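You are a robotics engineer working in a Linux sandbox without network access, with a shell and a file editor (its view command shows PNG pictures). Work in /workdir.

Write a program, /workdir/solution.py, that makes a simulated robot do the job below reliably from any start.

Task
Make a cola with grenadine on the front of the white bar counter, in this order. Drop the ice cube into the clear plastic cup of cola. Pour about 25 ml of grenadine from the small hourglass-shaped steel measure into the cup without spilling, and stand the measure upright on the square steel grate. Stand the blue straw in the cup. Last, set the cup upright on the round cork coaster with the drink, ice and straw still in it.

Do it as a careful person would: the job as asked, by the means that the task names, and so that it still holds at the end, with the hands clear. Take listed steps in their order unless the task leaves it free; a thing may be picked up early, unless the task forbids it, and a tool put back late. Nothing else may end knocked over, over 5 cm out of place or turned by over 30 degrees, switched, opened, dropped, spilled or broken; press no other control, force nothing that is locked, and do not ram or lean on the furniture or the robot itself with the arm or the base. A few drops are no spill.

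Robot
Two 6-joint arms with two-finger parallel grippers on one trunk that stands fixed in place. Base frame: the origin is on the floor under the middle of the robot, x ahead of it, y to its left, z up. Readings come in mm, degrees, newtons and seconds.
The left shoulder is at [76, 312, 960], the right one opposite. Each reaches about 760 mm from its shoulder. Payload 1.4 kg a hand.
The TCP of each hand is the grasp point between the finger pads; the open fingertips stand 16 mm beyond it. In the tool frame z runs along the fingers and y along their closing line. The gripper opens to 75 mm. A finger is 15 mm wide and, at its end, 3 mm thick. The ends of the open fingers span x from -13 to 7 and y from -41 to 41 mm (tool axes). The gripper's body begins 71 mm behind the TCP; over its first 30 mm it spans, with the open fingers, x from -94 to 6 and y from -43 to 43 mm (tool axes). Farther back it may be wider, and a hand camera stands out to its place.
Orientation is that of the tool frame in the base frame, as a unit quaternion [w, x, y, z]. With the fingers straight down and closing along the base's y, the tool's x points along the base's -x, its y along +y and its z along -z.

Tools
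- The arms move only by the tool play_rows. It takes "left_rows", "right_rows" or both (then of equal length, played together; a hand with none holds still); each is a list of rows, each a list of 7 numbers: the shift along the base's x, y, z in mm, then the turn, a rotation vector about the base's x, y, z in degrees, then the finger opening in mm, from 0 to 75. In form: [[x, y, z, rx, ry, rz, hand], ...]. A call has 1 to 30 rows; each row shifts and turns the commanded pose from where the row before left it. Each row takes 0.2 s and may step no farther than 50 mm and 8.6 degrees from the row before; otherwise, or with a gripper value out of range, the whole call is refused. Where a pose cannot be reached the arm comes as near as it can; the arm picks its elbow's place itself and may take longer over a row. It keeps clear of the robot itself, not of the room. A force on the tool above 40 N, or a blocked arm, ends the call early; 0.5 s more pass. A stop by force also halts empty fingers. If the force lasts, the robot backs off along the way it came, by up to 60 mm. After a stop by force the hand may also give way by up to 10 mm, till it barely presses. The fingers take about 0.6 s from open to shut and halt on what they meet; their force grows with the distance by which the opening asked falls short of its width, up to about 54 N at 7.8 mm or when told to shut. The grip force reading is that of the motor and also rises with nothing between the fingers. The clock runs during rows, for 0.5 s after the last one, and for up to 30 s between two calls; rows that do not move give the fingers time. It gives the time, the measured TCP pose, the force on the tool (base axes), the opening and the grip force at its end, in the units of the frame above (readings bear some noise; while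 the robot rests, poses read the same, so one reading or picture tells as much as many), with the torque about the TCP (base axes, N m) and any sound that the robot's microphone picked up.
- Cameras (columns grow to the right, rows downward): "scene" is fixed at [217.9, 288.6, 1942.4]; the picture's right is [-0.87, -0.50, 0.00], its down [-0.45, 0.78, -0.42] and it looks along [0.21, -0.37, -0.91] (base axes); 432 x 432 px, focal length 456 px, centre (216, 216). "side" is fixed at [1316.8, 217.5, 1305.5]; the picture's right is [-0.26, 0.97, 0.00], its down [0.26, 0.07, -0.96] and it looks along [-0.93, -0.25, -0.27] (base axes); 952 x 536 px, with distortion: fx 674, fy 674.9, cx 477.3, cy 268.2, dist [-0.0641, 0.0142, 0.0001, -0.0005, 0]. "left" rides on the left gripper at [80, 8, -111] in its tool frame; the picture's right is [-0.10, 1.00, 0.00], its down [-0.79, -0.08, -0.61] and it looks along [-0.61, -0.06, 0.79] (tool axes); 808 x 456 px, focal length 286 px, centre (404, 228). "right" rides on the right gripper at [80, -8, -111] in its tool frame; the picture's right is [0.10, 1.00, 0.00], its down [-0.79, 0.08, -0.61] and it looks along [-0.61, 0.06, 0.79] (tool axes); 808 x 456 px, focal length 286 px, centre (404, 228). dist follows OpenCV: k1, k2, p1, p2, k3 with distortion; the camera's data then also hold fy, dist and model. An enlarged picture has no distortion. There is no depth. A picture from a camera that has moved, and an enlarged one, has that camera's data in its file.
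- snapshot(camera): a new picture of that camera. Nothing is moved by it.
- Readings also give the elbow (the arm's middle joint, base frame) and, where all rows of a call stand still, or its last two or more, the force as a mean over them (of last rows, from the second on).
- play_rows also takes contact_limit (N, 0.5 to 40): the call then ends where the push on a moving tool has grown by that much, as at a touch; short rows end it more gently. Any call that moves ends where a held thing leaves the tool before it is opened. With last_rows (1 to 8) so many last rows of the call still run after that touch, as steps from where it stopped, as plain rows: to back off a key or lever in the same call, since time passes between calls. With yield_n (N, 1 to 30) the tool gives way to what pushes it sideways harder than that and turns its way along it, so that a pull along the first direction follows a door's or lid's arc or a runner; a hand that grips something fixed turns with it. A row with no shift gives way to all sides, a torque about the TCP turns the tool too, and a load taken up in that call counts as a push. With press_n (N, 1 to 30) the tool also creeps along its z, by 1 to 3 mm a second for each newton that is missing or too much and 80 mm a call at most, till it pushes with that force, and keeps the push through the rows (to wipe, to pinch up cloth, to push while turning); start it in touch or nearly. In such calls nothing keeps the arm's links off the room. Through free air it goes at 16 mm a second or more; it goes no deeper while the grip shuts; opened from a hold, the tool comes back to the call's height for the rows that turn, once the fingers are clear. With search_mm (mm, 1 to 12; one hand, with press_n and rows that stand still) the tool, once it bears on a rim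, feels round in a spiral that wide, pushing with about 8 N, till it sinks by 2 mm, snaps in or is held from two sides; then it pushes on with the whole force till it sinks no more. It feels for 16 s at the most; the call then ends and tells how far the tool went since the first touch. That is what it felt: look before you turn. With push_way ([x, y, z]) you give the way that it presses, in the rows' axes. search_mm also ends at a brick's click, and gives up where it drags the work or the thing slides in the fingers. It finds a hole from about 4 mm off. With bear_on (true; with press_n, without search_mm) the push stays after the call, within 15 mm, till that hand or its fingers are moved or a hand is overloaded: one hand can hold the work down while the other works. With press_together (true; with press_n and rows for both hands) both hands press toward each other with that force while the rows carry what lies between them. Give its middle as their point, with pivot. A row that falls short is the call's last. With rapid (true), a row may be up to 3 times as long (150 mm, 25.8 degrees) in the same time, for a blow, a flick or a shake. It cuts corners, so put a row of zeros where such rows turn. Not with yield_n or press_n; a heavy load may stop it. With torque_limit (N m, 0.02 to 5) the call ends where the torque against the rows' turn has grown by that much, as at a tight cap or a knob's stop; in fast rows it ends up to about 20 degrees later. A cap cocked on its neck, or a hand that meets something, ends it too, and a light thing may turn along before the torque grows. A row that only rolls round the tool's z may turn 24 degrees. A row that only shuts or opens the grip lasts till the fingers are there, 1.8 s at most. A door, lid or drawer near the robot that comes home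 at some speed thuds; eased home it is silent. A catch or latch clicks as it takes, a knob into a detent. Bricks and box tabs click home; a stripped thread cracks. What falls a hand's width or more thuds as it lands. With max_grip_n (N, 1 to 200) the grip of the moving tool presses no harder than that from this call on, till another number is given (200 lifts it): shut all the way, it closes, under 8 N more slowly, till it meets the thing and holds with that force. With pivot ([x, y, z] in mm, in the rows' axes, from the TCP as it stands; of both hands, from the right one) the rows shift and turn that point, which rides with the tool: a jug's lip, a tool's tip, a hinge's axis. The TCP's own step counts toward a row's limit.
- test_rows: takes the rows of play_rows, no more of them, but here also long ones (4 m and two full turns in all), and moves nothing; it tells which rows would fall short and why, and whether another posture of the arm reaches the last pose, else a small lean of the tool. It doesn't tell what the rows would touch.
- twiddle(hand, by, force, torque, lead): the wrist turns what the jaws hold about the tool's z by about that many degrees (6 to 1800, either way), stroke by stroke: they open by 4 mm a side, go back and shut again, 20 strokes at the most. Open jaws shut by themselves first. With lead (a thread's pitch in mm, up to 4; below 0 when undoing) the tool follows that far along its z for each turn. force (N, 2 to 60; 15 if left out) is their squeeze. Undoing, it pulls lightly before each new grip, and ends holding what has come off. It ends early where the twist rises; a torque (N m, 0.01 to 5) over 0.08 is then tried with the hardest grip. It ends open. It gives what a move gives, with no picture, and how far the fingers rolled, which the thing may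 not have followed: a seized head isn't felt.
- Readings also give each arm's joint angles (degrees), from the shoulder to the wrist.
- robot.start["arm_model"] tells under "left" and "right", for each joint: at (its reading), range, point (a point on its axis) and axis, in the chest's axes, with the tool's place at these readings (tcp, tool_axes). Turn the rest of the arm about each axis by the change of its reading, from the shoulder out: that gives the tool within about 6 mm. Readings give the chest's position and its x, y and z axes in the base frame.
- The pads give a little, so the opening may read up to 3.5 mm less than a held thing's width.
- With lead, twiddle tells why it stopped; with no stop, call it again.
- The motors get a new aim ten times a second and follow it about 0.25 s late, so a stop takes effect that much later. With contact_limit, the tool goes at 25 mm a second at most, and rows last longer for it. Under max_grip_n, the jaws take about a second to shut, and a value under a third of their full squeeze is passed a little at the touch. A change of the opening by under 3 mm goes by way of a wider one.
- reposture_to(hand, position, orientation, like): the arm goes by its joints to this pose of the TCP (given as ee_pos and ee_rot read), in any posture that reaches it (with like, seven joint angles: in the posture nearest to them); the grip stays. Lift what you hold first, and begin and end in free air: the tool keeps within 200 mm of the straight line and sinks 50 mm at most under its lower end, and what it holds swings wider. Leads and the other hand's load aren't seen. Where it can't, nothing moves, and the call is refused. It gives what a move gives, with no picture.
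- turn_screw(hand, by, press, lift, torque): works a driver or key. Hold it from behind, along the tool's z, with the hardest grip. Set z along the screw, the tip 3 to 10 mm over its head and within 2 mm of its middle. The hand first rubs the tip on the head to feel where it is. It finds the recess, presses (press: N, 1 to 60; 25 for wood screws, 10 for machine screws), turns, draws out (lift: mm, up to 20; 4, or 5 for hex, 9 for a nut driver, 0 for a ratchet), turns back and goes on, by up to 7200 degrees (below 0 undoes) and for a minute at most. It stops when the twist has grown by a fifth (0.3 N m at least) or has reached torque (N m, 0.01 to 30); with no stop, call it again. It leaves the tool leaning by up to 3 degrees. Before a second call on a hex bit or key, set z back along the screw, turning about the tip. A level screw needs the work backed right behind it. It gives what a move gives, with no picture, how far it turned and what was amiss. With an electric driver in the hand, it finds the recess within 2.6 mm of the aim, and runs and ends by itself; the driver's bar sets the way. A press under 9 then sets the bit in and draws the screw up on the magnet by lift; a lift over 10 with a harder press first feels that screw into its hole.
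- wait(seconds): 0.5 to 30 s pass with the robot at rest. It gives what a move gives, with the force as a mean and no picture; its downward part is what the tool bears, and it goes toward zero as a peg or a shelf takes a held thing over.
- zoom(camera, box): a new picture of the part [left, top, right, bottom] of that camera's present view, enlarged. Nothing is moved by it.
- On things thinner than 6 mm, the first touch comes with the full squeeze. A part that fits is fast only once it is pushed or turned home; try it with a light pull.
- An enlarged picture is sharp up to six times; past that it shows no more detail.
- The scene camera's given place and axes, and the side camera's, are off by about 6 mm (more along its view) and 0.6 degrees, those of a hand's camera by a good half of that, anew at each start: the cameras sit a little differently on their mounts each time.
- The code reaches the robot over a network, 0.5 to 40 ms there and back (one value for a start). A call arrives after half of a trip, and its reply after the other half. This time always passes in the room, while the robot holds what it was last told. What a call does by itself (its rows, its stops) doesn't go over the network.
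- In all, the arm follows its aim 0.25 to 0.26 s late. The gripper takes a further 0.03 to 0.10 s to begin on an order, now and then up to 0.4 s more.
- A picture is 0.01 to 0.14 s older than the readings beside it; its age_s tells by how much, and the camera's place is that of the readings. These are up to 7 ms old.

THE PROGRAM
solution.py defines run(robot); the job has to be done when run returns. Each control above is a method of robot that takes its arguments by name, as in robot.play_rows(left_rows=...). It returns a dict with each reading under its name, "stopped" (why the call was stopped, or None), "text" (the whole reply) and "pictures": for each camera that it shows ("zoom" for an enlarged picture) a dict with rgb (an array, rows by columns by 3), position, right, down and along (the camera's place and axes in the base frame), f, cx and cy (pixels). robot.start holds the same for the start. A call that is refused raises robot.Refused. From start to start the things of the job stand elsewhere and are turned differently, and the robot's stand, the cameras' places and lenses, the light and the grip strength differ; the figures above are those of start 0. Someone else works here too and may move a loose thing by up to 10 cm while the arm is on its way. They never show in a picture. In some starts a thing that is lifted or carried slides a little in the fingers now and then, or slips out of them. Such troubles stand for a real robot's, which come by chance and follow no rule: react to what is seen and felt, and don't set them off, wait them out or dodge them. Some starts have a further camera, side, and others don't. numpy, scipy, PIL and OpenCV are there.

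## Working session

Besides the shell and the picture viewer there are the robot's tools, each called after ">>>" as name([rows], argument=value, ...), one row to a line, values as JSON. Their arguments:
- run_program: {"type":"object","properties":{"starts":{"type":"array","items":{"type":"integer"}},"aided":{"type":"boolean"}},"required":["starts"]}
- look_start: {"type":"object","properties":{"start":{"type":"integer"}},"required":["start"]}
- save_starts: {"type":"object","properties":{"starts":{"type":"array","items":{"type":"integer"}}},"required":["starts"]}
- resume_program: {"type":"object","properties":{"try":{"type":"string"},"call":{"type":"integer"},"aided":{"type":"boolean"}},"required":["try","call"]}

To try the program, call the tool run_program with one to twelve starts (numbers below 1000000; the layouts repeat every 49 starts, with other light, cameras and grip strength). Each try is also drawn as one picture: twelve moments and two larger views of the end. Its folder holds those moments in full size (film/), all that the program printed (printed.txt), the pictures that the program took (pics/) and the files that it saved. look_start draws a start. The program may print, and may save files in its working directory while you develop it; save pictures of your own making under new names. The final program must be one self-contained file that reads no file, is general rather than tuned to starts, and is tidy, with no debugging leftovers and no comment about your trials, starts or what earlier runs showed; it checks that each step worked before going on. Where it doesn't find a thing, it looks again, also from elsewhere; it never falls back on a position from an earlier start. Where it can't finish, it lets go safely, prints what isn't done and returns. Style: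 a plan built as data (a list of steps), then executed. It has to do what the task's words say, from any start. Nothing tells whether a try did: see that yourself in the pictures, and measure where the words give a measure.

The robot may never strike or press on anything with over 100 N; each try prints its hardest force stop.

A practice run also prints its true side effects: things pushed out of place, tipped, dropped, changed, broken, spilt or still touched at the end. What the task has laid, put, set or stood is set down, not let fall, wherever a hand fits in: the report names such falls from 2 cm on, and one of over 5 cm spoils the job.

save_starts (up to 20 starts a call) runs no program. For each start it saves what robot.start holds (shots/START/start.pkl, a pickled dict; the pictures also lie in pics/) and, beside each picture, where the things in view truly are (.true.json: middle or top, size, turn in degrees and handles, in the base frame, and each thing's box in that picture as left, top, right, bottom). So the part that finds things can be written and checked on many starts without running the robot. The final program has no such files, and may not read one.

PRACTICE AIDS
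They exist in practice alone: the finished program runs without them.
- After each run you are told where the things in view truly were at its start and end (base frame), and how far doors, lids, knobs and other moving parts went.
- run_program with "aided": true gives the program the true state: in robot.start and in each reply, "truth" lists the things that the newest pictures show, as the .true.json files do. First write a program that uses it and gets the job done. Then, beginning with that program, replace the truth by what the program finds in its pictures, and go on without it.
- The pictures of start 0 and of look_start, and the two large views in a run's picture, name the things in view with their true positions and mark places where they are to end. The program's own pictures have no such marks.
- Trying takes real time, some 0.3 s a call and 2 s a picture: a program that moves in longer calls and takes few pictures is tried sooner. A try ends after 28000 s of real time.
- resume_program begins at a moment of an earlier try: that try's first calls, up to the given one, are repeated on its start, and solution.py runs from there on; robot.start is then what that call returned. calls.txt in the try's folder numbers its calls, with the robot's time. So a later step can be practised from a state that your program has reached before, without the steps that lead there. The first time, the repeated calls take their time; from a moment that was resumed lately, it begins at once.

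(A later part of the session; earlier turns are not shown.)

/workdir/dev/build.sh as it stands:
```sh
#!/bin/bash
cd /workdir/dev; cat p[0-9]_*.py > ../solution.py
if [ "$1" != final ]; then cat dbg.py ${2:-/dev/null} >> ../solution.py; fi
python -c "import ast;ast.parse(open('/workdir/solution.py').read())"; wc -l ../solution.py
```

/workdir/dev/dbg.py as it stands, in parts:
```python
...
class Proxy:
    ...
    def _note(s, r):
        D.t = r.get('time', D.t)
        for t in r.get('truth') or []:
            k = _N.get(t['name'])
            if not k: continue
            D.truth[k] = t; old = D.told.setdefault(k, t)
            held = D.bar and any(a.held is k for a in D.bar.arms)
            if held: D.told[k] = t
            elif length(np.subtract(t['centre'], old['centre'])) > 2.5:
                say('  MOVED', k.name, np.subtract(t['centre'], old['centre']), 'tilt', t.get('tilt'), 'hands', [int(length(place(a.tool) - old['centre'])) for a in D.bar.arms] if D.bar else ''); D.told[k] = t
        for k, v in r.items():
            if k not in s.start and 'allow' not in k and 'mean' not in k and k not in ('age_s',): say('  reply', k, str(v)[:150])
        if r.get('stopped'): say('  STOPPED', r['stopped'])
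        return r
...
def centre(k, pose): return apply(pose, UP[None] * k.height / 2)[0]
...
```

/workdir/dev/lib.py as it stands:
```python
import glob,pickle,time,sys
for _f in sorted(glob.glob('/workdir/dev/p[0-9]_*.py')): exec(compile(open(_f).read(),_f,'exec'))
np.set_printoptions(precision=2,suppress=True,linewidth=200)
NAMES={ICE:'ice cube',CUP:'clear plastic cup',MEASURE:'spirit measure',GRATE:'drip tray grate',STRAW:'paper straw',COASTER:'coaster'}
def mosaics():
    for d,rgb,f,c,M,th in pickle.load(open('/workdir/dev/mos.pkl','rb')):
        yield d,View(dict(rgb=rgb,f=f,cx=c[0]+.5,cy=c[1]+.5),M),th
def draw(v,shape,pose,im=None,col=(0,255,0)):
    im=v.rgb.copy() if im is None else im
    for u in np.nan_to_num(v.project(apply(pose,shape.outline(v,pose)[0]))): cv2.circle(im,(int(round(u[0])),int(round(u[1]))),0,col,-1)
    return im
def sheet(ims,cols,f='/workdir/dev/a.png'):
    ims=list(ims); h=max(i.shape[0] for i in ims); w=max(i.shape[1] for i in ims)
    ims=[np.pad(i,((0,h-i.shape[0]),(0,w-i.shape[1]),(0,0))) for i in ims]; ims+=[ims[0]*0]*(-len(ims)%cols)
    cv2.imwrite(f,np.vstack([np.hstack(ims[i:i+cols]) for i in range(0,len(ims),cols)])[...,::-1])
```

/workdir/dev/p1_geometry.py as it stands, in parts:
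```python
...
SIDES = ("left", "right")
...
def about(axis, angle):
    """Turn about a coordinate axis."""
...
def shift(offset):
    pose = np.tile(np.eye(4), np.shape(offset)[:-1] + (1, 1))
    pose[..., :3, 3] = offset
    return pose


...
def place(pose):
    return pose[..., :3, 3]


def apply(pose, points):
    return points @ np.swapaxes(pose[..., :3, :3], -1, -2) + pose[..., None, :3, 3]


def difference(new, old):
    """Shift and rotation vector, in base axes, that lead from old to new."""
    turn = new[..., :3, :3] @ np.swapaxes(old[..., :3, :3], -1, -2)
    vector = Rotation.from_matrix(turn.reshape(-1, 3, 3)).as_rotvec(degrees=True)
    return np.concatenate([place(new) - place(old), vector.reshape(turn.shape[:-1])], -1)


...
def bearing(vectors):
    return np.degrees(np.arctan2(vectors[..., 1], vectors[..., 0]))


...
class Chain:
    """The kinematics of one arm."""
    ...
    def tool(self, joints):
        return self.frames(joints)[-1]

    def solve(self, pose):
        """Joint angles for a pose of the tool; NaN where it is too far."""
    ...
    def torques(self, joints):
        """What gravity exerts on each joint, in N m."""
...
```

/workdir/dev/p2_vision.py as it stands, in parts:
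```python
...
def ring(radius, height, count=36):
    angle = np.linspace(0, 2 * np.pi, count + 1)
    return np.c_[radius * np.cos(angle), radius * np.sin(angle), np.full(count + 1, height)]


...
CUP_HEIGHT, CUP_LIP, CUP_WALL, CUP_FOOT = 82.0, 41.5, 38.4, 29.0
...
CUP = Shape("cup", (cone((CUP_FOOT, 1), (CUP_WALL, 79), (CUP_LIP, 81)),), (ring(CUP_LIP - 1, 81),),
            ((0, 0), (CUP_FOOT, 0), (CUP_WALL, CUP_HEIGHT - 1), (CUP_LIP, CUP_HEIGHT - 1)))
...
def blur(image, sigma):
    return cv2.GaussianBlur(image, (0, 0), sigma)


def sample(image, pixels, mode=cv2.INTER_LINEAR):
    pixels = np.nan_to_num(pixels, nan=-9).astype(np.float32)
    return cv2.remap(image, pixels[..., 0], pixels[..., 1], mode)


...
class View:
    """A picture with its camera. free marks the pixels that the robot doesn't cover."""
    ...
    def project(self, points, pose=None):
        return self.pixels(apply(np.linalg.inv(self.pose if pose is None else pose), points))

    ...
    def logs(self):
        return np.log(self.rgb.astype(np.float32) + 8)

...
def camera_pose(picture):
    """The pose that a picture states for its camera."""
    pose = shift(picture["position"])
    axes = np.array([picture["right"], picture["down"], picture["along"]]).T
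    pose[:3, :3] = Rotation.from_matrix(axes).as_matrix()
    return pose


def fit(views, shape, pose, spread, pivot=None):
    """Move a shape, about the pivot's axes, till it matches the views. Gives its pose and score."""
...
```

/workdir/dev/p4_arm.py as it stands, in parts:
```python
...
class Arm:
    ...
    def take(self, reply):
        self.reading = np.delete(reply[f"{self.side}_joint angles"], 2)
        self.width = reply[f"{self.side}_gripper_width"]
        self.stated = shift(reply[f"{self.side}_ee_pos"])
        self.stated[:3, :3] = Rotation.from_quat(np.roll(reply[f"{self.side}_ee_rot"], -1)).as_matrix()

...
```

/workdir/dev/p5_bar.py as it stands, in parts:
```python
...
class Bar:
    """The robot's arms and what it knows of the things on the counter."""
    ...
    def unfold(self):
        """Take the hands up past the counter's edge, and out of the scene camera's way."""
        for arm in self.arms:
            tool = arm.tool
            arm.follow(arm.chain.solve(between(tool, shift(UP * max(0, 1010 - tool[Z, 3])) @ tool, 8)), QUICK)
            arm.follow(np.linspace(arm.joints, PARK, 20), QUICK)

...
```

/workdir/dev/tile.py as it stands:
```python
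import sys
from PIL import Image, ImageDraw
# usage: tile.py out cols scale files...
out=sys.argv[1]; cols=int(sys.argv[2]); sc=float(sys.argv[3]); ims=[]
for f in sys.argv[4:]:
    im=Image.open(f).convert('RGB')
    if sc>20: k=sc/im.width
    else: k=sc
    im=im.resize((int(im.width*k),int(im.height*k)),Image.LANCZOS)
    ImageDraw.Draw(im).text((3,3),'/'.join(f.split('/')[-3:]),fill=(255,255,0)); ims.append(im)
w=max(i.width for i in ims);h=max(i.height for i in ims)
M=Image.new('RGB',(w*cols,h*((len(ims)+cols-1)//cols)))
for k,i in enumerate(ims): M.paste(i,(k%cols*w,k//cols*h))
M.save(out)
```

```bash
cd /workdir/dev; sed -i "s/if k not in s.start and 'allow' not in k and 'mean' not in k and k not in ('age_s',)/if k not in s.start and 'allow' not in k and 'mean' not in k and 'it has an f' not in k+str(v) and k not in ('age_s',)/" dbg.py
grep reply ../runs/010*/printed.txt | cut -c1-200 | sort | uniq -c | sort -rn | head -5
cat > x2.py <<'E'
def _run(robot):
    b=Bar(robot); b.unfold(); A=b.arms; log=[]; rng=np.random.default_rng(1)
    def go(tag,cs):
        rows={}
        for a,c in zip(A,cs):
            aims=a.nominal.tool(c); st=difference(aims,np.concatenate([a.aim[None],aims[:-1]]))
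            rows[a.side+'_rows']=[[*map(float,s),75.] for s in st]; a.aim=aims[-1]
        r=robot.play_rows(**rows)
        for a,c in zip(A,cs):
            a.take(r); log.append(dict(tag=tag,side=a.side,cmd=c,q=a.reading,stated=a.stated,f=r[a.side+'_contact_force'],t=r['time']))
    def ramp(c0,c1,n,ease=True):
        s=np.minimum(np.minimum(np.arange(n),np.arange(n)[::-1])+.5,3) if ease else np.ones(n)
        return c0+np.outer(np.cumsum(s)/s.sum(),c1-c0)
    for qs in (([-20,24,84,1,90,0],[-20,10,85,65,100,20]),([-25,45,50,45,80,-30],[-25,48,50,10,70,40])):
        qs=np.array(qs,float); cur=[a.nominal.solve(a.aim) for a in A]
        go('travel',[ramp(c,q,24) for c,q in zip(cur,qs)]); cur=qs.copy()
        for d in [.3]*6+[-.3]*12+[.3]*8:
            cur=cur+d*np.array([.5,1,1,1,1,1]); go('sweep',cur[:,None])
        for n,size in [(1,1.5)]*5+[(3,2)]*5+[(7,5)]*5:
            new=qs+rng.uniform(-1,1,(2,6))*size
            if n==1: new=cur+rng.choice([-1,1],(2,6))*rng.uniform(.5,1.5,(2,6))
            go(f'r{n}',[ramp(c,q,n,n>3) for c,q in zip(cur,new)]); cur=new
    pickle.dump(log,open('fr.pkl','wb'))
E
./build.sh dev x2.py
python - <<'E'
from lib import *
c=Chain('right',(0,0,960))
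for q in ([-20,24,84,1,90,0],[-20,10,85,65,100,20],[-25,45,50,45,80,-30],[-25,48,50,10,70,40]):
    T=c.tool(np.array(q,float)); print(place(T),T[:3,2],c.torques(np.array(q,float)))
E
```

```text
      9 [12]   reply 3.00 times; it has an f, cx and cy of its own 
      1 [99]   reply 1.00 times; it has an f, cx and cy of its own 
      1 [96]   reply 1.00 times; it has an f, cx and cy of its own 
      1 [90]   reply 6.93 times; it has an f, cx and cy of its own 
      1 [90]   reply 6.00 times; it has an f, cx and cy of its own 
1336 ../solution.py
[ 616.12 -502.41 1062.69] [ 0.89 -0.32 -0.33] [ 0.   10.03  6.67  1.51  0.    0.  ]
[ 392.07 -435.84 1018.37] [ 0.26 -0.28 -0.93] [ 0.    7.07  5.64  0.54 -0.1  -0.  ]
[ 590.6  -539.44  975.53] [ 0.65 -0.11 -0.75] [ 0.   11.96  6.12  1.02  0.08  0.  ]
[ 699.37 -506.02 1061.74] [ 0.95 -0.07 -0.29] [ 0.   12.76  6.62  1.49  0.07  0.  ]
```

>>> run_program(starts=[0,1])

```text
start 0: the program ran to its end; ended at 99 s after 88 calls; force stops 0; side effects: none; picture: runs/012_start0/film.png
truly, at the start (base frame, mm): ice cube middle [529.0, 188.0, 912.0], turned 29.0 degrees; clear plastic cup middle [457.0, 13.0, 941.0], turned 21.0 degrees; spirit measure middle [645.0, -232.0, 944.0], turned -151.0 degrees; drip tray grate middle [459.0, -427.0, 907.0], turned -10.0 degrees; paper straw middle [430.0, 270.0, 904.0], turned -90.0 degrees; cup lane top [457.0, 13.0, 904.0], turned 21.0 degrees; coaster middle [419.0, -133.0, 903.0], turned -37.0 degrees
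truly, at the end (base frame, mm): ice cube middle [529.0, 188.0, 912.0], turned 29.0 degrees; clear plastic cup middle [457.0, 13.0, 941.0], turned 21.0 degrees; spirit measure middle [645.0, -232.0, 944.0], turned -151.0 degrees; drip tray grate middle [459.0, -427.0, 907.0], turned -10.0 degrees; paper straw middle [430.0, 270.0, 904.0], turned -90.0 degrees; cup lane top [457.0, 13.0, 904.0], turned 21.0 degrees; coaster middle [419.0, -133.0, 903.0], turned -37.0 degrees
[99] calls 88 real 195

start 1: the program ran to its end; ended at 102 s after 88 calls; force stops 0; side effects: none; picture: runs/012_start1/film.png
truly, at the start (base frame, mm): ice cube middle [661.0, 227.0, 912.0], turned -36.0 degrees; clear plastic cup middle [653.0, 101.0, 941.0], turned -35.0 degrees; spirit measure middle [657.0, -92.0, 944.0], turned -30.0 degrees; drip tray grate middle [523.0, -269.0, 907.0], turned -94.0 degrees; paper straw middle [530.0, 370.0, 904.0], turned -90.0 degrees; cup lane top [653.0, 101.0, 904.0], turned -35.0 degrees; coaster middle [519.0, -1.0, 903.0], turned 91.0 degrees
truly, at the end (base frame, mm): ice cube middle [661.0, 227.0, 912.0], turned -36.0 degrees; clear plastic cup middle [653.0, 101.0, 941.0], turned -35.0 degrees; spirit measure middle [657.0, -92.0, 944.0], turned -30.0 degrees; drip tray grate middle [523.0, -269.0, 907.0], turned -94.0 degrees; paper straw middle [530.0, 370.0, 904.0], turned -90.0 degrees; cup lane top [653.0, 101.0, 904.0], turned -35.0 degrees; coaster middle [519.0, -1.0, 903.0], turned 91.0 degrees
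[102] calls 88 real 202
```

```bash
cd /workdir/dev; cat > t18.py <<'E'
from lib import *
import matplotlib; matplotlib.use('Agg')
E
python -c "import matplotlib" 2>&1; cat > t18.py <<'E'
from lib import *
np.set_printoptions(precision=2,linewidth=250)
for s in (0,1):
  L=pickle.load(open(f'../runs/012_start{s}/fr.pkl','rb'))
  for side in SIDES:
    l=[x for x in L if x['side']==side]
    for blk in (l[:42],l[42:]):
        sw=[x for x in blk if x['tag'] in('travel','sweep')]
        lead=np.array([x['cmd'][-1]-x['q'] for x in sw])
        print(s,side,sw[0]['cmd'][-1],'travel',lead[0],'up',lead[5:7].mean(0),'down',lead[15:19].mean(0),'up',lead[25:].mean(0))
L=pickle.load(open(f'../runs/012_start0/fr.pkl','rb'))
l=[x for x in L if x['side']=='right'][:42]
for p,x in zip(l,l[1:]): print(x['tag'],'dc',x['cmd'][-1]-p['cmd'][-1],'dq',x['q']-p['q'],'lead',x['cmd'][-1]-x['q'])
E
python t18.py
```

```text
Traceback (most recent call last):
  File "<string>", line 1, in <module>
    import matplotlib
ModuleNotFoundError: No module named 'matplotlib'
0 left [-20.  24.  84.   1.  90.   0.] travel [ 0.3  0.6 -0.3 -0.7  0.  -0.2] up [ 0.32  0.7  -0.    0.2   0.5   0.25] down [-0.12 -0.9  -0.35 -0.3  -0.1  -0.  ] up [0.22 0.6  0.35 0.2  0.2  0.3 ]
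0 left [-25.  45.  50.  45.  80. -30.] travel [-0.2  0.8 -0.6  0.5 -0.4  0. ] up [0.22 0.85 0.05 0.4  0.4  0.2 ] down [-0.2  -0.97 -0.02 -0.25 -0.2  -0.18] up [0.12 0.75 0.05 0.35 0.15 0.25]
0 right [-20.  10.  85.  65. 100.  20.] travel [ 0.2  0.6 -0.6  0.4  0.2  0. ] up [0.32 0.4  0.15 0.05 0.35 0.2 ] down [-0.4  -0.63 -0.35 -0.1  -0.52 -0.35] up [0.12 0.35 0.2  0.2  0.25 0.2 ]
0 right [-25.  48.  50.  10.  70.  40.] travel [-0.3  1.  -0.6 -0.3 -0.5  0.3] up [ 0.17  0.85 -0.1   0.35  0.2   0.25] down [-0.32 -0.9  -0.42 -0.3  -0.37 -0.25] up [ 0.27  0.9  -0.3   0.3   0.2   0.35]
1 left [-20.  24.  84.   1.  90.   0.] travel [ 0.   0.5 -0.4 -0.8 -0.1  0. ] up [ 0.12  0.7  -0.    0.45  0.05  0.3 ] down [-0.15 -0.88 -0.5  -0.25 -0.27 -0.15] up [0.22 0.6  0.4  0.25 0.4  0.3 ]
1 left [-25.  45.  50.  45.  80. -30.] travel [-0.2  0.9 -1.   0.9 -0.2 -0.5] up [ 0.17  0.9  -0.5   0.65  0.45  0.25] down [-0.25 -1.22  0.3  -0.47 -0.42 -0.43] up [ 0.27  0.75 -0.25  0.6   0.45  0.15]
1 right [-20.  10.  85.  65. 100.  20.] travel [ 0.3  0.6 -0.6  0.4  0.5  0.1] up [ 0.12  0.6  -0.05  0.4   0.35  0.2 ] down [-0.12 -0.73 -0.25 -0.4  -0.12 -0.13] up [ 0.17  0.6  -0.2   0.4   0.35  0.35]
1 right [-25.  48.  50.  10.  70.  40.] travel [-0.2  0.6  0.  -1.  -0.1  0.5] up [ 0.17  0.9  -0.3   0.4   0.35  0.4 ] down [-0.27 -0.75 -0.9   0.1  -0.07 -0.35] up [0.27 0.7  0.05 0.25 0.45 0.3 ]
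sweep dc [0.15 0.3  0.3  0.3  0.3  0.3 ] dq [0.2 0.3 0.  0.3 0.2 0. ] lead [ 0.15  0.6  -0.3   0.4   0.3   0.3 ]
sweep dc [0.15 0.3  0.3  0.3  0.3  0.3 ] dq [0.2 0.7 0.1 0.7 0.3 0.4] lead [ 0.1  0.2 -0.1  0.   0.3  0.2]
sweep dc [0.15 0.3  0.3  0.3  0.3  0.3 ] dq [0.1 0.  0.1 0.1 0.3 0.4] lead [0.15 0.5  0.1  0.2  0.3  0.1 ]
sweep dc [0.15 0.3  0.3  0.3  0.3  0.3 ] dq [0.  0.3 0.1 0.3 0.2 0. ] lead [0.3 0.5 0.3 0.2 0.4 0.4]
sweep dc [0.15 0.3  0.3  0.3  0.3  0.3 ] dq [0.1 0.4 0.4 0.3 0.3 0.4] lead [0.35 0.4  0.2  0.2  0.4  0.3 ]
sweep dc [0.15 0.3  0.3  0.3  0.3  0.3 ] dq [0.2 0.3 0.4 0.6 0.4 0.5] lead [ 0.3  0.4  0.1 -0.1  0.3  0.1]
sweep dc [-0.15 -0.3  -0.3  -0.3  -0.3  -0.3 ] dq [ 0.   0.  -0.1  0.   0.  -0.2] lead [ 0.15  0.1  -0.1  -0.4  -0.    0.  ]
sweep dc [-0.15 -0.3  -0.3  -0.3  -0.3  -0.3 ] dq [ 0.  -0.1 -0.3 -0.7 -0.1  0. ] lead [-0.  -0.1 -0.1 -0.  -0.2 -0.3]
sweep dc [-0.15 -0.3  -0.3  -0.3  -0.3  -0.3 ] dq [-0.2  0.  -0.1  0.  -0.4 -0.5] lead [ 0.05 -0.4  -0.3  -0.3  -0.1  -0.1 ]
sweep dc [-0.15 -0.3  -0.3  -0.3  -0.3  -0.3 ] dq [ 0.1 -0.3  0.  -0.6  0.  -0.2] lead [-0.2 -0.4 -0.6  0.  -0.4 -0.2]
sweep dc [-0.15 -0.3  -0.3  -0.3  -0.3  -0.3 ] dq [-0.1 -0.2 -0.4 -0.1 -0.3 -0.2] lead [-0.25 -0.5  -0.5  -0.2  -0.4  -0.3 ]
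sweep dc [-0.15 -0.3  -0.3  -0.3  -0.3  -0.3 ] dq [-0.1 -0.2 -0.6 -0.1 -0.4 -0.2] lead [-0.3 -0.6 -0.2 -0.4 -0.3 -0.4]
sweep dc [-0.15 -0.3  -0.3  -0.3  -0.3  -0.3 ] dq [-0.2 -0.3 -0.3 -0.3 -0.5 -0.5] lead [-0.25 -0.6  -0.2  -0.4  -0.1  -0.2 ]
sweep dc [-0.15 -0.3  -0.3  -0.3  -0.3  -0.3 ] dq [-0.1 -0.4 -0.1 -0.7  0.   0. ] lead [-0.3 -0.5 -0.4  0.  -0.4 -0.5]
sweep dc [-0.15 -0.3  -0.3  -0.3  -0.3  -0.3 ] dq [ 0.  -0.1 -0.3 -0.1  0.  -0.3] lead [-0.45 -0.7  -0.4  -0.2  -0.7  -0.5 ]
sweep dc [-0.15 -0.3  -0.3  -0.3  -0.3  -0.3 ] dq [-0.2 -0.5 -0.4 -0.5 -0.5 -0.4] lead [-0.4 -0.5 -0.3  0.  -0.5 -0.4]
sweep dc [-0.15 -0.3  -0.3  -0.3  -0.3  -0.3 ] dq [-0.1 -0.1 -0.2 -0.2 -0.1 -0.4] lead [-0.45 -0.7  -0.4  -0.1  -0.7  -0.3 ]
sweep dc [-0.15 -0.3  -0.3  -0.3  -0.3  -0.3 ] dq [-0.3 -0.4 -0.4 -0.3 -0.8 -0.4] lead [-0.3 -0.6 -0.3 -0.1 -0.2 -0.2]
sweep dc [0.15 0.3  0.3  0.3  0.3  0.3 ] dq [ 0.   0.   0.2 -0.1  0.1  0.2] lead [-0.15 -0.3  -0.2   0.3   0.   -0.1 ]
sweep dc [0.15 0.3  0.3  0.3  0.3  0.3 ] dq [0.1 0.  0.  0.5 0.1 0.3] lead [-0.1 -0.   0.1  0.1  0.2 -0.1]
sweep dc [0.15 0.3  0.3  0.3  0.3  0.3 ] dq [0.2 0.1 0.1 0.4 0.4 0.1] lead [-0.15  0.2   0.3   0.    0.1   0.1 ]
sweep dc [0.15 0.3  0.3  0.3  0.3  0.3 ] dq [-0.1  0.1  0.5  0.2  0.2  0.1] lead [0.1 0.4 0.1 0.1 0.2 0.3]
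sweep dc [0.15 0.3  0.3  0.3  0.3  0.3 ] dq [0.  0.1 0.3 0.3 0.1 0.1] lead [0.25 0.6  0.1  0.1  0.4  0.5 ]
sweep dc [0.15 0.3  0.3  0.3  0.3  0.3 ] dq [0.1 0.4 0.4 0.1 0.3 0.5] lead [0.3 0.5 0.  0.3 0.4 0.3]
sweep dc [0.15 0.3  0.3  0.3  0.3  0.3 ] dq [0.3 0.5 0.  0.5 0.5 0.5] lead [0.15 0.3  0.3  0.1  0.2  0.1 ]
sweep dc [0.15 0.3  0.3  0.3  0.3  0.3 ] dq [0.2 0.2 0.5 0.1 0.2 0.1] lead [0.1 0.4 0.1 0.3 0.3 0.3]
r1 dc [-1.46 -1.22  1.04 -0.78 -0.66 -1.47] dq [-1.  -0.1  0.9 -0.3 -0.4 -0.9] lead [-0.36 -0.72  0.24 -0.18  0.04 -0.27]
r1 dc [0.69 0.58 1.36 1.36 1.38 0.97] dq [0.2 0.  1.3 0.8 1.1 0.3] lead [ 0.13 -0.14  0.3   0.38  0.32  0.4 ]
r1 dc [ 1.33 -0.56 -1.33  0.66 -0.88  0.82] dq [ 1.2 -0.1 -0.5  0.6 -0.4  0.8] lead [ 0.26 -0.61 -0.53  0.45 -0.16  0.42]
r1 dc [-1.2  -0.63  0.88  0.92  1.16 -0.96] dq [-0.6 -0.9  0.2  0.9  0.8 -0.4] lead [-0.34 -0.33  0.15  0.47  0.21 -0.14]
r1 dc [ 1.01  1.29  0.8   1.27 -1.03  0.65] dq [ 0.2  0.1  0.6  1.4 -0.8  0.1] lead [ 0.47  0.85  0.34  0.34 -0.02  0.41]
r3 dc [-1.92 -0.48 -4.41 -2.67 -1.02  1.29] dq [-1.3  0.2 -3.9 -1.8 -0.9  1.4] lead [-0.15  0.17 -0.17 -0.54 -0.14  0.3 ]
r3 dc [ 0.05  2.38  2.11 -1.93  1.01 -2.37] dq [ 0.   1.8  1.8 -2.4  0.4 -1.8] lead [-0.1   0.75  0.13 -0.06  0.47 -0.28]
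r3 dc [ 2.19 -2.18 -2.2   2.18 -2.5  -0.31] dq [ 2.  -1.1 -1.4  1.8 -1.7 -0.2] lead [ 0.09 -0.33 -0.66  0.32 -0.33 -0.39]
r3 dc [-1.54  1.27 -0.73 -1.83  1.42  0.69] dq [-1.4  0.2 -0.7 -1.4  0.6  0.1] lead [-0.05  0.74 -0.69 -0.11  0.49  0.21]
r3 dc [ 1.99 -0.11  2.3  -0.64  1.64 -0.9 ] dq [ 1.7  0.2  1.5 -0.6  2.  -0.6] lead [ 0.25  0.43  0.11 -0.15  0.13 -0.09]
r7 dc [-6.11 -4.06  1.34  1.56 -4.55  5.52] dq [-5.5 -3.3  1.7  1.  -3.9  5.2] lead [-0.36 -0.33 -0.25  0.41 -0.51  0.22]
r7 dc [ 0.12 -0.12 -4.83 -0.34  2.92  0.05] dq [-0.2 -0.1 -4.5  0.   2.2  0.1] lead [-0.04 -0.35 -0.58  0.07  0.21  0.17]
r7 dc [ 0.72  1.85 -0.98  0.63 -1.91 -6.93] dq [ 0.3  0.7 -0.7  0.3 -1.4 -6.2] lead [ 0.38  0.8  -0.86  0.4  -0.3  -0.56]
r7 dc [ 3.11  3.25  0.63 -2.14 -2.41 -1.82] dq [ 3.2  3.6  0.  -1.8 -2.3 -2.2] lead [ 0.29  0.45 -0.24  0.06 -0.4  -0.18]
r7 dc [ 3.97 -6.23 -0.63  5.78  7.34  2.56] dq [ 4.  -5.1 -0.6  5.7  6.4  2. ] lead [ 0.26 -0.68 -0.27  0.13  0.53  0.38]
```

```bash
cd /workdir/dev; cat > t18.py <<'E'
from lib import *
np.set_printoptions(precision=2,linewidth=250)
L=pickle.load(open(f'../runs/012_start0/fr.pkl','rb'))
c=Chain('right',(0,-0.1,960.1))
l=[x for x in L if x['side']=='right'][:42]
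for x in l[:30]: print(x['tag'],'q-solve',x['q']-c.solve(x['stated']),'lead2',x['cmd'][-1]-c.solve(x['stated']),'cart',difference(x['stated'],c.tool(x['cmd'][-1])))
E
python t18.py
```

```text
travel q-solve [-0.06  0.02 -0.13  0.19  0.05  0.08] lead2 [ 0.14  0.62 -0.73  0.59  0.25  0.08] cart [-0.77  0.04  0.33  0.03 -0.51  0.02]
sweep q-solve [-0.   -0.03 -0.02  0.01 -0.02 -0.03] lead2 [ 0.15  0.57 -0.32  0.41  0.28  0.27] cart [-0.15 -0.28  1.97 -0.05 -0.64  0.19]
sweep q-solve [ 0.02  0.17 -0.16  0.12 -0.03 -0.06] lead2 [ 0.12  0.37 -0.26  0.12  0.27  0.14] cart [-0.8   0.21  0.87  0.13 -0.27  0.1 ]
sweep q-solve [ 0.04  0.06 -0.16  0.17 -0.03  0.03] lead2 [ 0.19  0.56 -0.06  0.37  0.27  0.13] cart [ 0.59 -0.71  3.12 -0.08 -0.87  0.01]
sweep q-solve [-0.05  0.04 -0.09  0.11  0.07  0.07] lead2 [0.25 0.54 0.21 0.31 0.47 0.47] cart [ 1.21 -0.94  4.22 -0.03 -1.02  0.34]
sweep q-solve [-0.09 -0.    0.02  0.03 -0.04 -0.03] lead2 [0.26 0.4  0.22 0.23 0.36 0.27] cart [ 1.07 -1.16  3.36 -0.01 -0.84  0.09]
sweep q-solve [-0.1   0.03  0.02 -0.03 -0.05 -0.04] lead2 [ 0.2   0.43  0.12 -0.13  0.25  0.06] cart [-0.64 -0.38  2.86  0.08 -0.45 -0.08]
sweep q-solve [ 0.05 -0.08  0.    0.02  0.12  0.04] lead2 [ 0.2   0.02 -0.1  -0.38  0.12  0.04] cart [-2.23 -0.16 -0.54  0.25  0.4  -0.13]
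sweep q-solve [-0.08 -0.   -0.01  0.01 -0.05 -0.05] lead2 [-0.08 -0.1  -0.11  0.01 -0.25 -0.35] cart [-0.19  0.06 -1.08 -0.09  0.18 -0.32]
sweep q-solve [-0.05  0.01 -0.06  0.02 -0.01 -0.12] lead2 [-0.   -0.39 -0.36 -0.28 -0.11 -0.22] cart [-2.11  0.59 -4.18  0.29  0.96 -0.23]
sweep q-solve [ 0.03 -0.04  0.13 -0.09  0.01 -0.03] lead2 [-0.17 -0.44 -0.47 -0.09 -0.39 -0.23] cart [-1.5   0.61 -4.83  0.03  1.   -0.16]
sweep q-solve [-0.01  0.04 -0.04  0.04 -0.05 -0.06] lead2 [-0.26 -0.46 -0.54 -0.16 -0.45 -0.36] cart [-1.75  1.22 -5.43  0.08  1.14 -0.22]
sweep q-solve [-0.11 -0.01 -0.06  0.03 -0.08 -0.03] lead2 [-0.41 -0.61 -0.26 -0.37 -0.38 -0.43] cart [-0.97  2.24 -5.07  0.19  1.16 -0.11]
sweep q-solve [-0.03 -0.06 -0.01  0.03  0.02  0.05] lead2 [-0.28 -0.66 -0.21 -0.37 -0.08 -0.15] cart [-0.85  2.06 -5.27  0.39  1.15  0.12]
sweep q-solve [-0.08  0.05 -0.03  0.   -0.12 -0.06] lead2 [-0.38 -0.45 -0.43  0.   -0.52 -0.56] cart [-0.29  1.47 -4.81  0.    0.83 -0.32]
sweep q-solve [-0.1  -0.01 -0.05  0.07 -0.09 -0.12] lead2 [-0.55 -0.71 -0.45 -0.13 -0.79 -0.62] cart [-0.39  1.88 -6.6  -0.06  1.29 -0.31]
sweep q-solve [ 0.01 -0.1   0.1  -0.03  0.04  0.07] lead2 [-0.39 -0.6  -0.2  -0.03 -0.46 -0.33] cart [ 0.55  1.28 -4.64 -0.    0.84 -0.09]
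sweep q-solve [-0.05 -0.07 -0.06 -0.03  0.   -0.05] lead2 [-0.5  -0.77 -0.46 -0.13 -0.7  -0.35] cart [-0.37  1.68 -7.13 -0.01  1.4  -0.1 ]
sweep q-solve [-0.09 -0.12  0.06 -0.11 -0.08 -0.08] lead2 [-0.39 -0.72 -0.24 -0.21 -0.28 -0.28] cart [ 0.15  1.97 -5.86  0.27  1.11  0.02]
sweep q-solve [-0.09  0.01  0.01  0.01 -0.03 -0.11] lead2 [-0.24 -0.29 -0.19  0.31 -0.03 -0.21] cart [ 1.63  1.08 -2.43  0.1   0.11  0.03]
sweep q-solve [-0.04 -0.02 -0.   -0.05 -0.12 -0.1 ] lead2 [-0.14 -0.02  0.1   0.05  0.08 -0.2 ] cart [ 1.05  0.98  0.46  0.08 -0.2  -0.  ]
sweep q-solve [ 0.07  0.06 -0.1   0.1   0.15  0.06] lead2 [-0.08  0.26  0.2   0.1   0.25  0.16] cart [ 1.11  0.78  2.7  -0.03 -0.57  0.32]
sweep q-solve [-0.05  0.12 -0.12  0.03 -0.03 -0.04] lead2 [ 0.05  0.52 -0.02  0.13  0.17  0.26] cart [-0.19  0.07  3.09 -0.15 -0.57  0.26]
sweep q-solve [-0.05  0.01 -0.09  0.1   0.05 -0.06] lead2 [0.2  0.61 0.01 0.2  0.45 0.44] cart [-0.05 -0.24  3.73 -0.01 -0.78  0.37]
sweep q-solve [-0.06  0.09 -0.13  0.12  0.03  0.1 ] lead2 [ 0.24  0.59 -0.13  0.42  0.43  0.4 ] cart [ 0.33 -0.66  3.03 -0.03 -0.85  0.28]
sweep q-solve [-0.04  0.01  0.01 -0.07 -0.06  0.05] lead2 [0.11 0.31 0.31 0.03 0.14 0.15] cart [ 0.65 -0.68  3.37 -0.13 -0.61  0.07]
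sweep q-solve [ 0.01 -0.05 -0.04 -0.   -0.05 -0.16] lead2 [0.11 0.35 0.06 0.3  0.25 0.14] cart [ 1.   -0.39  2.47 -0.04 -0.7   0.1 ]
r1 q-solve [-0.    0.1  -0.16  0.18 -0.11 -0.01] lead2 [-0.36 -0.63  0.08  0.   -0.07 -0.28] cart [ 1.77  1.71 -3.24  0.2   0.46  0.08]
r1 q-solve [ 0.02  0.02 -0.05  0.01  0.    0.03] lead2 [ 0.15 -0.12  0.25  0.39  0.32  0.43] cart [ 2.3  -1.14  0.64  0.02 -0.48  0.35]
r1 q-solve [-0.05 -0.05  0.11 -0.17 -0.01 -0.09] lead2 [ 0.21 -0.66 -0.42  0.27 -0.17  0.33] cart [-0.64 -1.89 -5.58  0.04  0.9   0.05]
```

```bash
cd /workdir/dev; cat > t18.py <<'E'
from lib import *
np.set_printoptions(precision=2,linewidth=250)
R=[]
for s in (0,1):
  L=pickle.load(open(f'../runs/012_start{s}/fr.pkl','rb'))
  for side in SIDES:
    c=Chain(side,(0,0,960)); l=[x for x in L if x['side']==side]
    l0=l[0]; c.root=c.root+np.mean([place(x['stated'])-place(c.tool(x['q'])) for x in l],0)
    for p,x in zip(l,l[1:]): R.append((c,p,x,s,side))
def pred(v,c,p,x):
    q=c.solve(p['stated']); tau=c.torques(q)
    F=v[:6]+v[6:12]*np.abs(tau); B=v[12:18]*tau
    for cmd in x['cmd']: q=np.clip(q,cmd+B-F,cmd+B+F)
    return q
W=np.array([1,1,1,3,3,3])
def res(v,R=R): return np.array([difference(c.tool(pred(v,c,p,x)),x['stated'])*W for c,p,x,_,_ in R])
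v0=np.r_[.25,.6,.25,.25,.3,.28,np.zeros(12)]
r=least_squares(lambda v:np.r_[res(v).ravel(),(v-v0)*np.r_[[3]*6,[20]*12]],v0,diff_step=None,x_scale=.1,loss='soft_l1',max_nfev=12)
print(r.x.reshape(3,6)); E=res(r.x)
for tag in ('sweep','r1','r3','r7','travel'):
    m=np.array([x[2]['tag']==tag for x in R]); print(tag,np.sqrt((E[m]**2).mean(0))/W,'max',np.abs(E[m]).max(0)/W)
for s in (0,1):
  for side in SIDES:
    m=np.array([x[3]==s and x[4]==side for x in R]); print(s,side,np.sqrt((E[m]**2).mean(0))/W,E[m].mean(0)/W)
E
time python t18.py
```

```text
[[ 0.21  0.16  0.05  0.16  0.3   0.25]
 [-0.    0.06  0.04  0.04  0.    0.  ]
 [-0.    0.01  0.02 -0.02  0.01  0.  ]]
sweep [0.68 0.72 1.72 0.16 0.25 0.16] max [2.18 2.04 4.8  0.43 0.67 0.48]
r1 [0.85 0.93 2.03 0.14 0.27 0.18] max [2.11 3.35 8.63 0.36 0.78 0.46]
r3 [0.79 0.9  1.76 0.14 0.25 0.15] max [1.6  2.37 4.19 0.41 0.59 0.33]
r7 [0.82 0.68 2.18 0.19 0.29 0.17] max [2.22 1.41 6.57 0.49 0.87 0.51]
travel [0.9  0.7  1.75 0.17 0.21 0.14] max [1.38 1.16 3.01 0.23 0.28 0.22]
0 left [0.72 0.77 1.93 0.16 0.27 0.16] [-0.1  -0.04 -0.35 -0.03  0.05  0.03]
0 right [0.73 0.79 1.72 0.15 0.24 0.16] [ 0.09 -0.09  0.02  0.04  0.02  0.02]
1 left [0.77 0.7  2.04 0.14 0.28 0.13] [-0.24 -0.01  0.01 -0.   -0.   -0.03]
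1 right [0.73 0.79 1.59 0.18 0.23 0.19] [ 0.24 -0.36  0.22 -0.04  0.01 -0.1 ]
real	0m44.342s
user	0m45.271s
sys	0m0.051s
```

```bash
cd /workdir; head -60 runs/010*/calls.txt | awk '{printf "%s:%s%s ", $1,$2,substr($4,1,1)}'; echo; ls runs/010*/ | tr '\n' ' '; python - <<'E'
import pickle
K=pickle.load(open('/workdir/runs/010_start0/keep.pkl','rb'))
for i,k in enumerate(K):
    if k['tag']!='hand': print(i,k['tag'],end='; ')
print()
for n,t in K[-1]['truth'].items(): print(n,t)
E
```

```text
1:1.4p 2:5.6p 3:7.5p 4:11.7p 5:11.7z 6:11.7z 7:11.7z 8:11.8z 9:11.8z 10:11.8z 11:11.8z 12:11.8z 13:11.9z 14:15.3p 15:19.7p 16:19.7z 17:19.9z 18:25.6p 19:25.6z 20:30.5p 21:30.5z 22:35.6p 23:35.6z 24:39.6p 25:39.6z 26:44.6p 27:44.6z 28:51.1p 29:51.1z 30:51.1z 31:51.9p 32:56.1p 33:56.1z 34:56.2z 35:60.8p 36:60.8z 37:66.4p 38:66.4z 39:71.3p 40:71.3z 41:76.8p 42:76.8z 43:82.9p 44:83.0z 45:90.2p 46:90.3z 47:90.3z 48:91.7p 49:96.2p 50:96.3z 51:99.3p 52:99.3z 53:102.7p 54:103.4p 55:104.1p 56:104.9p 57:105.6p 58:106.3p 59:107.8p 60:108.6p 
calls.txt d001_side_cup.jpg d002_scene.jpg d003_side_cup.jpg d004_scene.jpg d005_hand.jpg d006_fit.jpg d007_hand.jpg d008_fit.jpg d009_side_pre.jpg d010_side_held.jpg d011_hand.jpg d012_side_release.jpg d013_side_cup.jpg d014_scene.jpg d015_hand.jpg d016_fit.jpg d017_hand.jpg d018_fit.jpg d019_side_pre.jpg d020_side_held.jpg d021_hand.jpg d022_side_pour.jpg d023_side_pour.jpg d024_side_pour.jpg d025_side_pour.jpg d026_side_pour.jpg d027_side_pour.jpg d028_side_pour.jpg d029_hand.jpg d030_side_release.jpg film film.png keep.pkl pics printed.txt solution.py 6 side_cup; 13 side_cup; 16 side_pre; 17 side_held; 19 side_release; 20 side_cup; 23 side_pre; 24 side_held; 26 side_pour; 27 side_pour; 28 side_pour; 29 side_pour; 30 side_pour; 31 side_pour; 32 side_pour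; 34 side_release; 
ice cube {'name': 'ice cube', 'centre': [456.0, 21.0, 920.0], 'size': [26.0, 26.0, 24.0], 'yaw': -53.0, 'tilt': 15, 'foot_top_z': [904.0, 937.0]}
cup {'name': 'clear plastic cup', 'centre': [454.0, 18.0, 941.0], 'size': [82.0, 80.0, 82.0], 'yaw': 13.0, 'tilt': 0, 'foot_top_z': [900.0, 982.0]}
measure {'name': 'spirit measure', 'centre': [456.0, -427.0, 958.0], 'size': [44.0, 42.0, 88.0], 'yaw': 179.0, 'tilt': 1, 'foot_top_z': [914.0, 1003.0]}
grate {'name': 'drip tray grate', 'centre': [459.0, -427.0, 907.0], 'size': [136.0, 136.0, 14.0], 'yaw': -10.0, 'tilt': 0, 'foot_top_z': [900.0, 914.0]}
straw {'name': 'paper straw', 'centre': [430.0, 270.0, 904.0], 'size': [7.0, 7.0, 150.0], 'yaw': -90.0, 'tilt': 90, 'foot_top_z': [900.0, 907.0]}
coaster {'name': 'coaster', 'centre': [419.0, -133.0, 903.0], 'size': [100.0, 100.0, 6.0], 'yaw': -37.0, 'tilt': 0, 'foot_top_z': [900.0, 906.0]}
```

```bash
cd /workdir/runs/010_start0; rm -f ../../dev/a.png; python ../../dev/tile.py ../../dev/a.png 3 640 d003_side_cup.jpg d013_side_cup.jpg d022_side_pour.jpg d023_side_pour.jpg d024_side_pour.jpg d025_side_pour.jpg d026_side_pour.jpg d027_side_pour.jpg d028_side_pour.jpg
```

```text
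(no output)
```

View /workdir/dev/a.png

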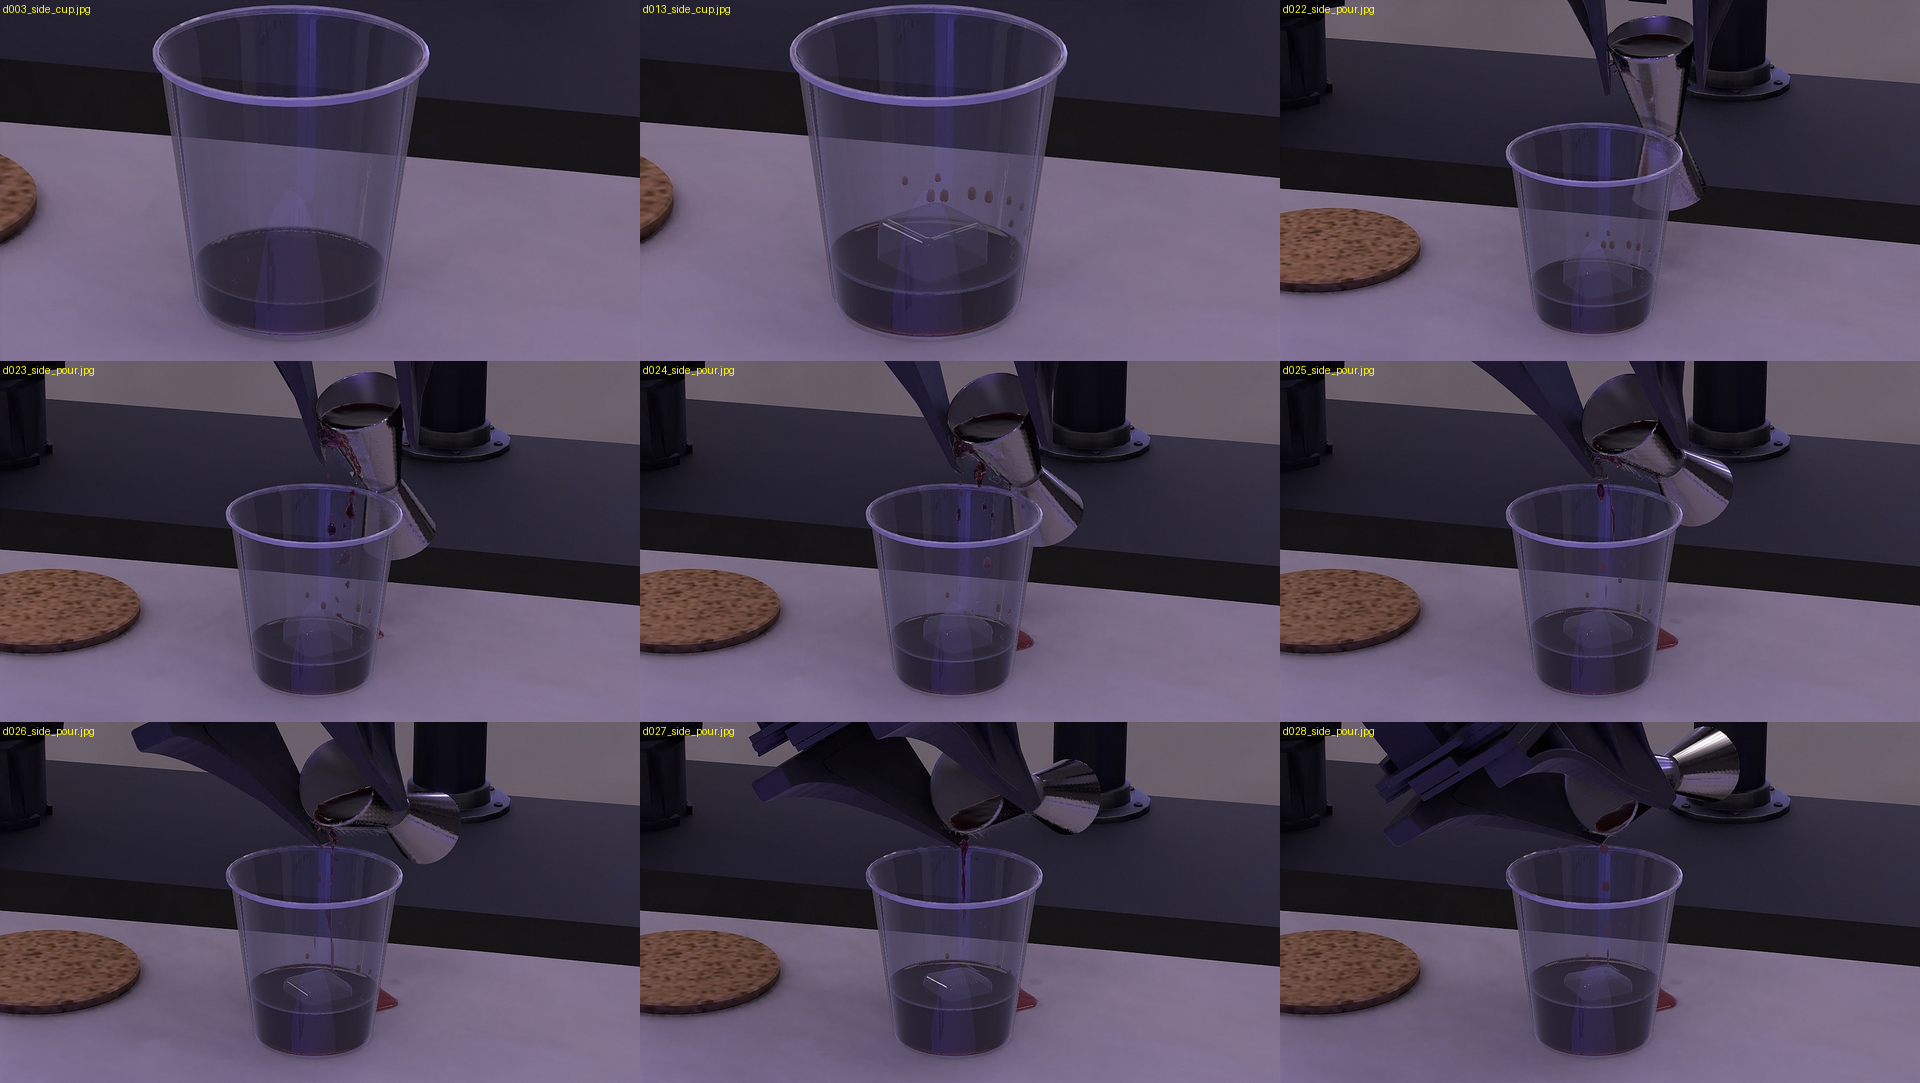

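```bash
cd /workdir/dev; cat > level.py <<'E'
from lib import *
def level(pic,centre,show=None):
    "cola level from a side zoom: fit the cup, then find the front edge of the liquid"
    v=View(pic,camera_pose(pic)); p=shift((*centre[:2],centre[2]-41))
    c=place(v.pose)-place(p); az=bearing(c); p=p@about(Z,az)
    p,s=fit([v],CUP,p,(0.01,10,10,0,0,0)); p,s=fit([v],CUP,p,(3,2,2,0,0,0))
    zs=np.arange(3,45,.1); an=np.radians(np.linspace(-55,55,60)); r=(CUP_FOOT-.5+(CUP_WALL-CUP_FOOT)*zs/81)[:,None]
    pts=np.stack([r*np.cos(an),r*np.sin(an),zs[:,None]+0*an],-1)
    prof=np.median(sample(blur(v.logs.mean(2),.8),v.project(apply(p,pts.reshape(-1,3))).reshape(len(zs),-1,2)),1)
    g=np.gradient(cv2.GaussianBlur(prof[:,None],(0,0),3)[:,0]); 
    return p,s,zs,prof,g,v
def vol(z): 
    r0=CUP_FOOT-.7; r=r0+(CUP_WALL-CUP_FOOT)*z/81; return np.pi*z*(r0*r0+r0*r+r*r)/3/1000
if __name__=='__main__':
    K=pickle.load(open(sys.argv[1],'rb')); ims=[]
    for i,k in enumerate(K):
        if k['tag'] in sys.argv[2:]:
            p,s,zs,prof,g,v=level(k['pic'],k['truth']['cup']['centre']); top=[j for j in np.argsort(-g) if 0<j<len(g)-1 and g[j]>=max(g[j-1],g[j+1])][:2]
            print(i,k['tag'],'fit %.2f'%s,[(round(float(zs[j]),1),round(float(g[j]*100),1),round(float(vol(zs[j])),1)) for j in top])
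            im=draw(v,CUP,p); z=zs[top[0]]
            for u in v.project(apply(p,ring(CUP_FOOT-.5+(CUP_WALL-CUP_FOOT)*z/81,z))): cv2.circle(im,(int(u[0]+.5),int(u[1]+.5)),1,(255,0,0),-1)
            ims.append(im[:,200:750])
    sheet(ims[:2]+ims[-2:],4)
E
rm -f a.png; python level.py ../runs/010_start0/keep.pkl side_cup side_pour
```

```text
6 side_cup fit 0.77 [(33.2, 3.1, 95.4), (10.4, 2.8, 27.3)]
13 side_cup fit 0.81 [(33.1, 2.7, 95.1), (10.0, 2.7, 26.2)]
20 side_cup fit 0.75 [(14.2, 3.6, 37.8), (35.4, 0.9, 102.6)]
26 side_pour fit 0.76 [(13.9, 3.4, 37.0), (28.3, 0.7, 79.8)]
27 side_pour fit 0.72 [(15.4, 3.7, 41.2), (34.6, 0.7, 100.0)]
28 side_pour fit 0.71 [(16.9, 3.6, 45.5), (24.5, 0.8, 68.0)]
29 side_pour fit 0.71 [(19.5, 3.5, 53.1), (27.0, 0.8, 75.7)]
30 side_pour fit 0.70 [(22.6, 3.6, 62.3), (30.0, 0.8, 85.1)]
31 side_pour fit 0.69 [(23.7, 3.7, 65.6), (31.1, 0.8, 88.7)]
32 side_pour fit 0.70 [(25.8, 3.7, 72.0), (31.8, 0.8, 90.9)]
```

View /workdir/dev/a.png

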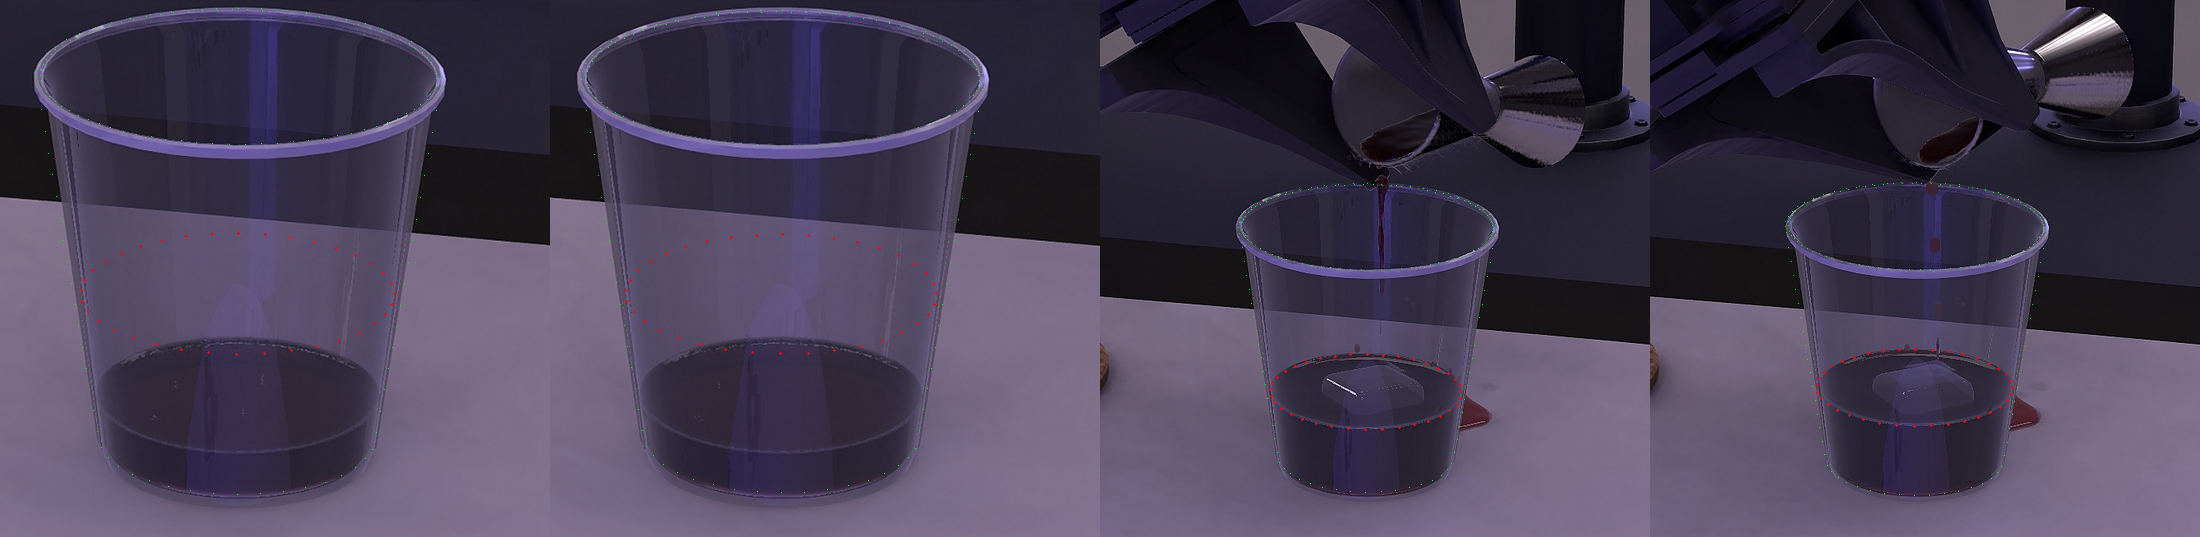

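```bash
cd /workdir/runs/010_start0; rm -f ../../dev/a.png; python ../../dev/tile.py ../../dev/a.png 2 808 d006_fit.jpg d008_fit.jpg d011_hand.jpg d016_fit.jpg d018_fit.jpg d021_hand.jpg d029_hand.jpg d020_side_held.jpg
```

```text
(no output)
```

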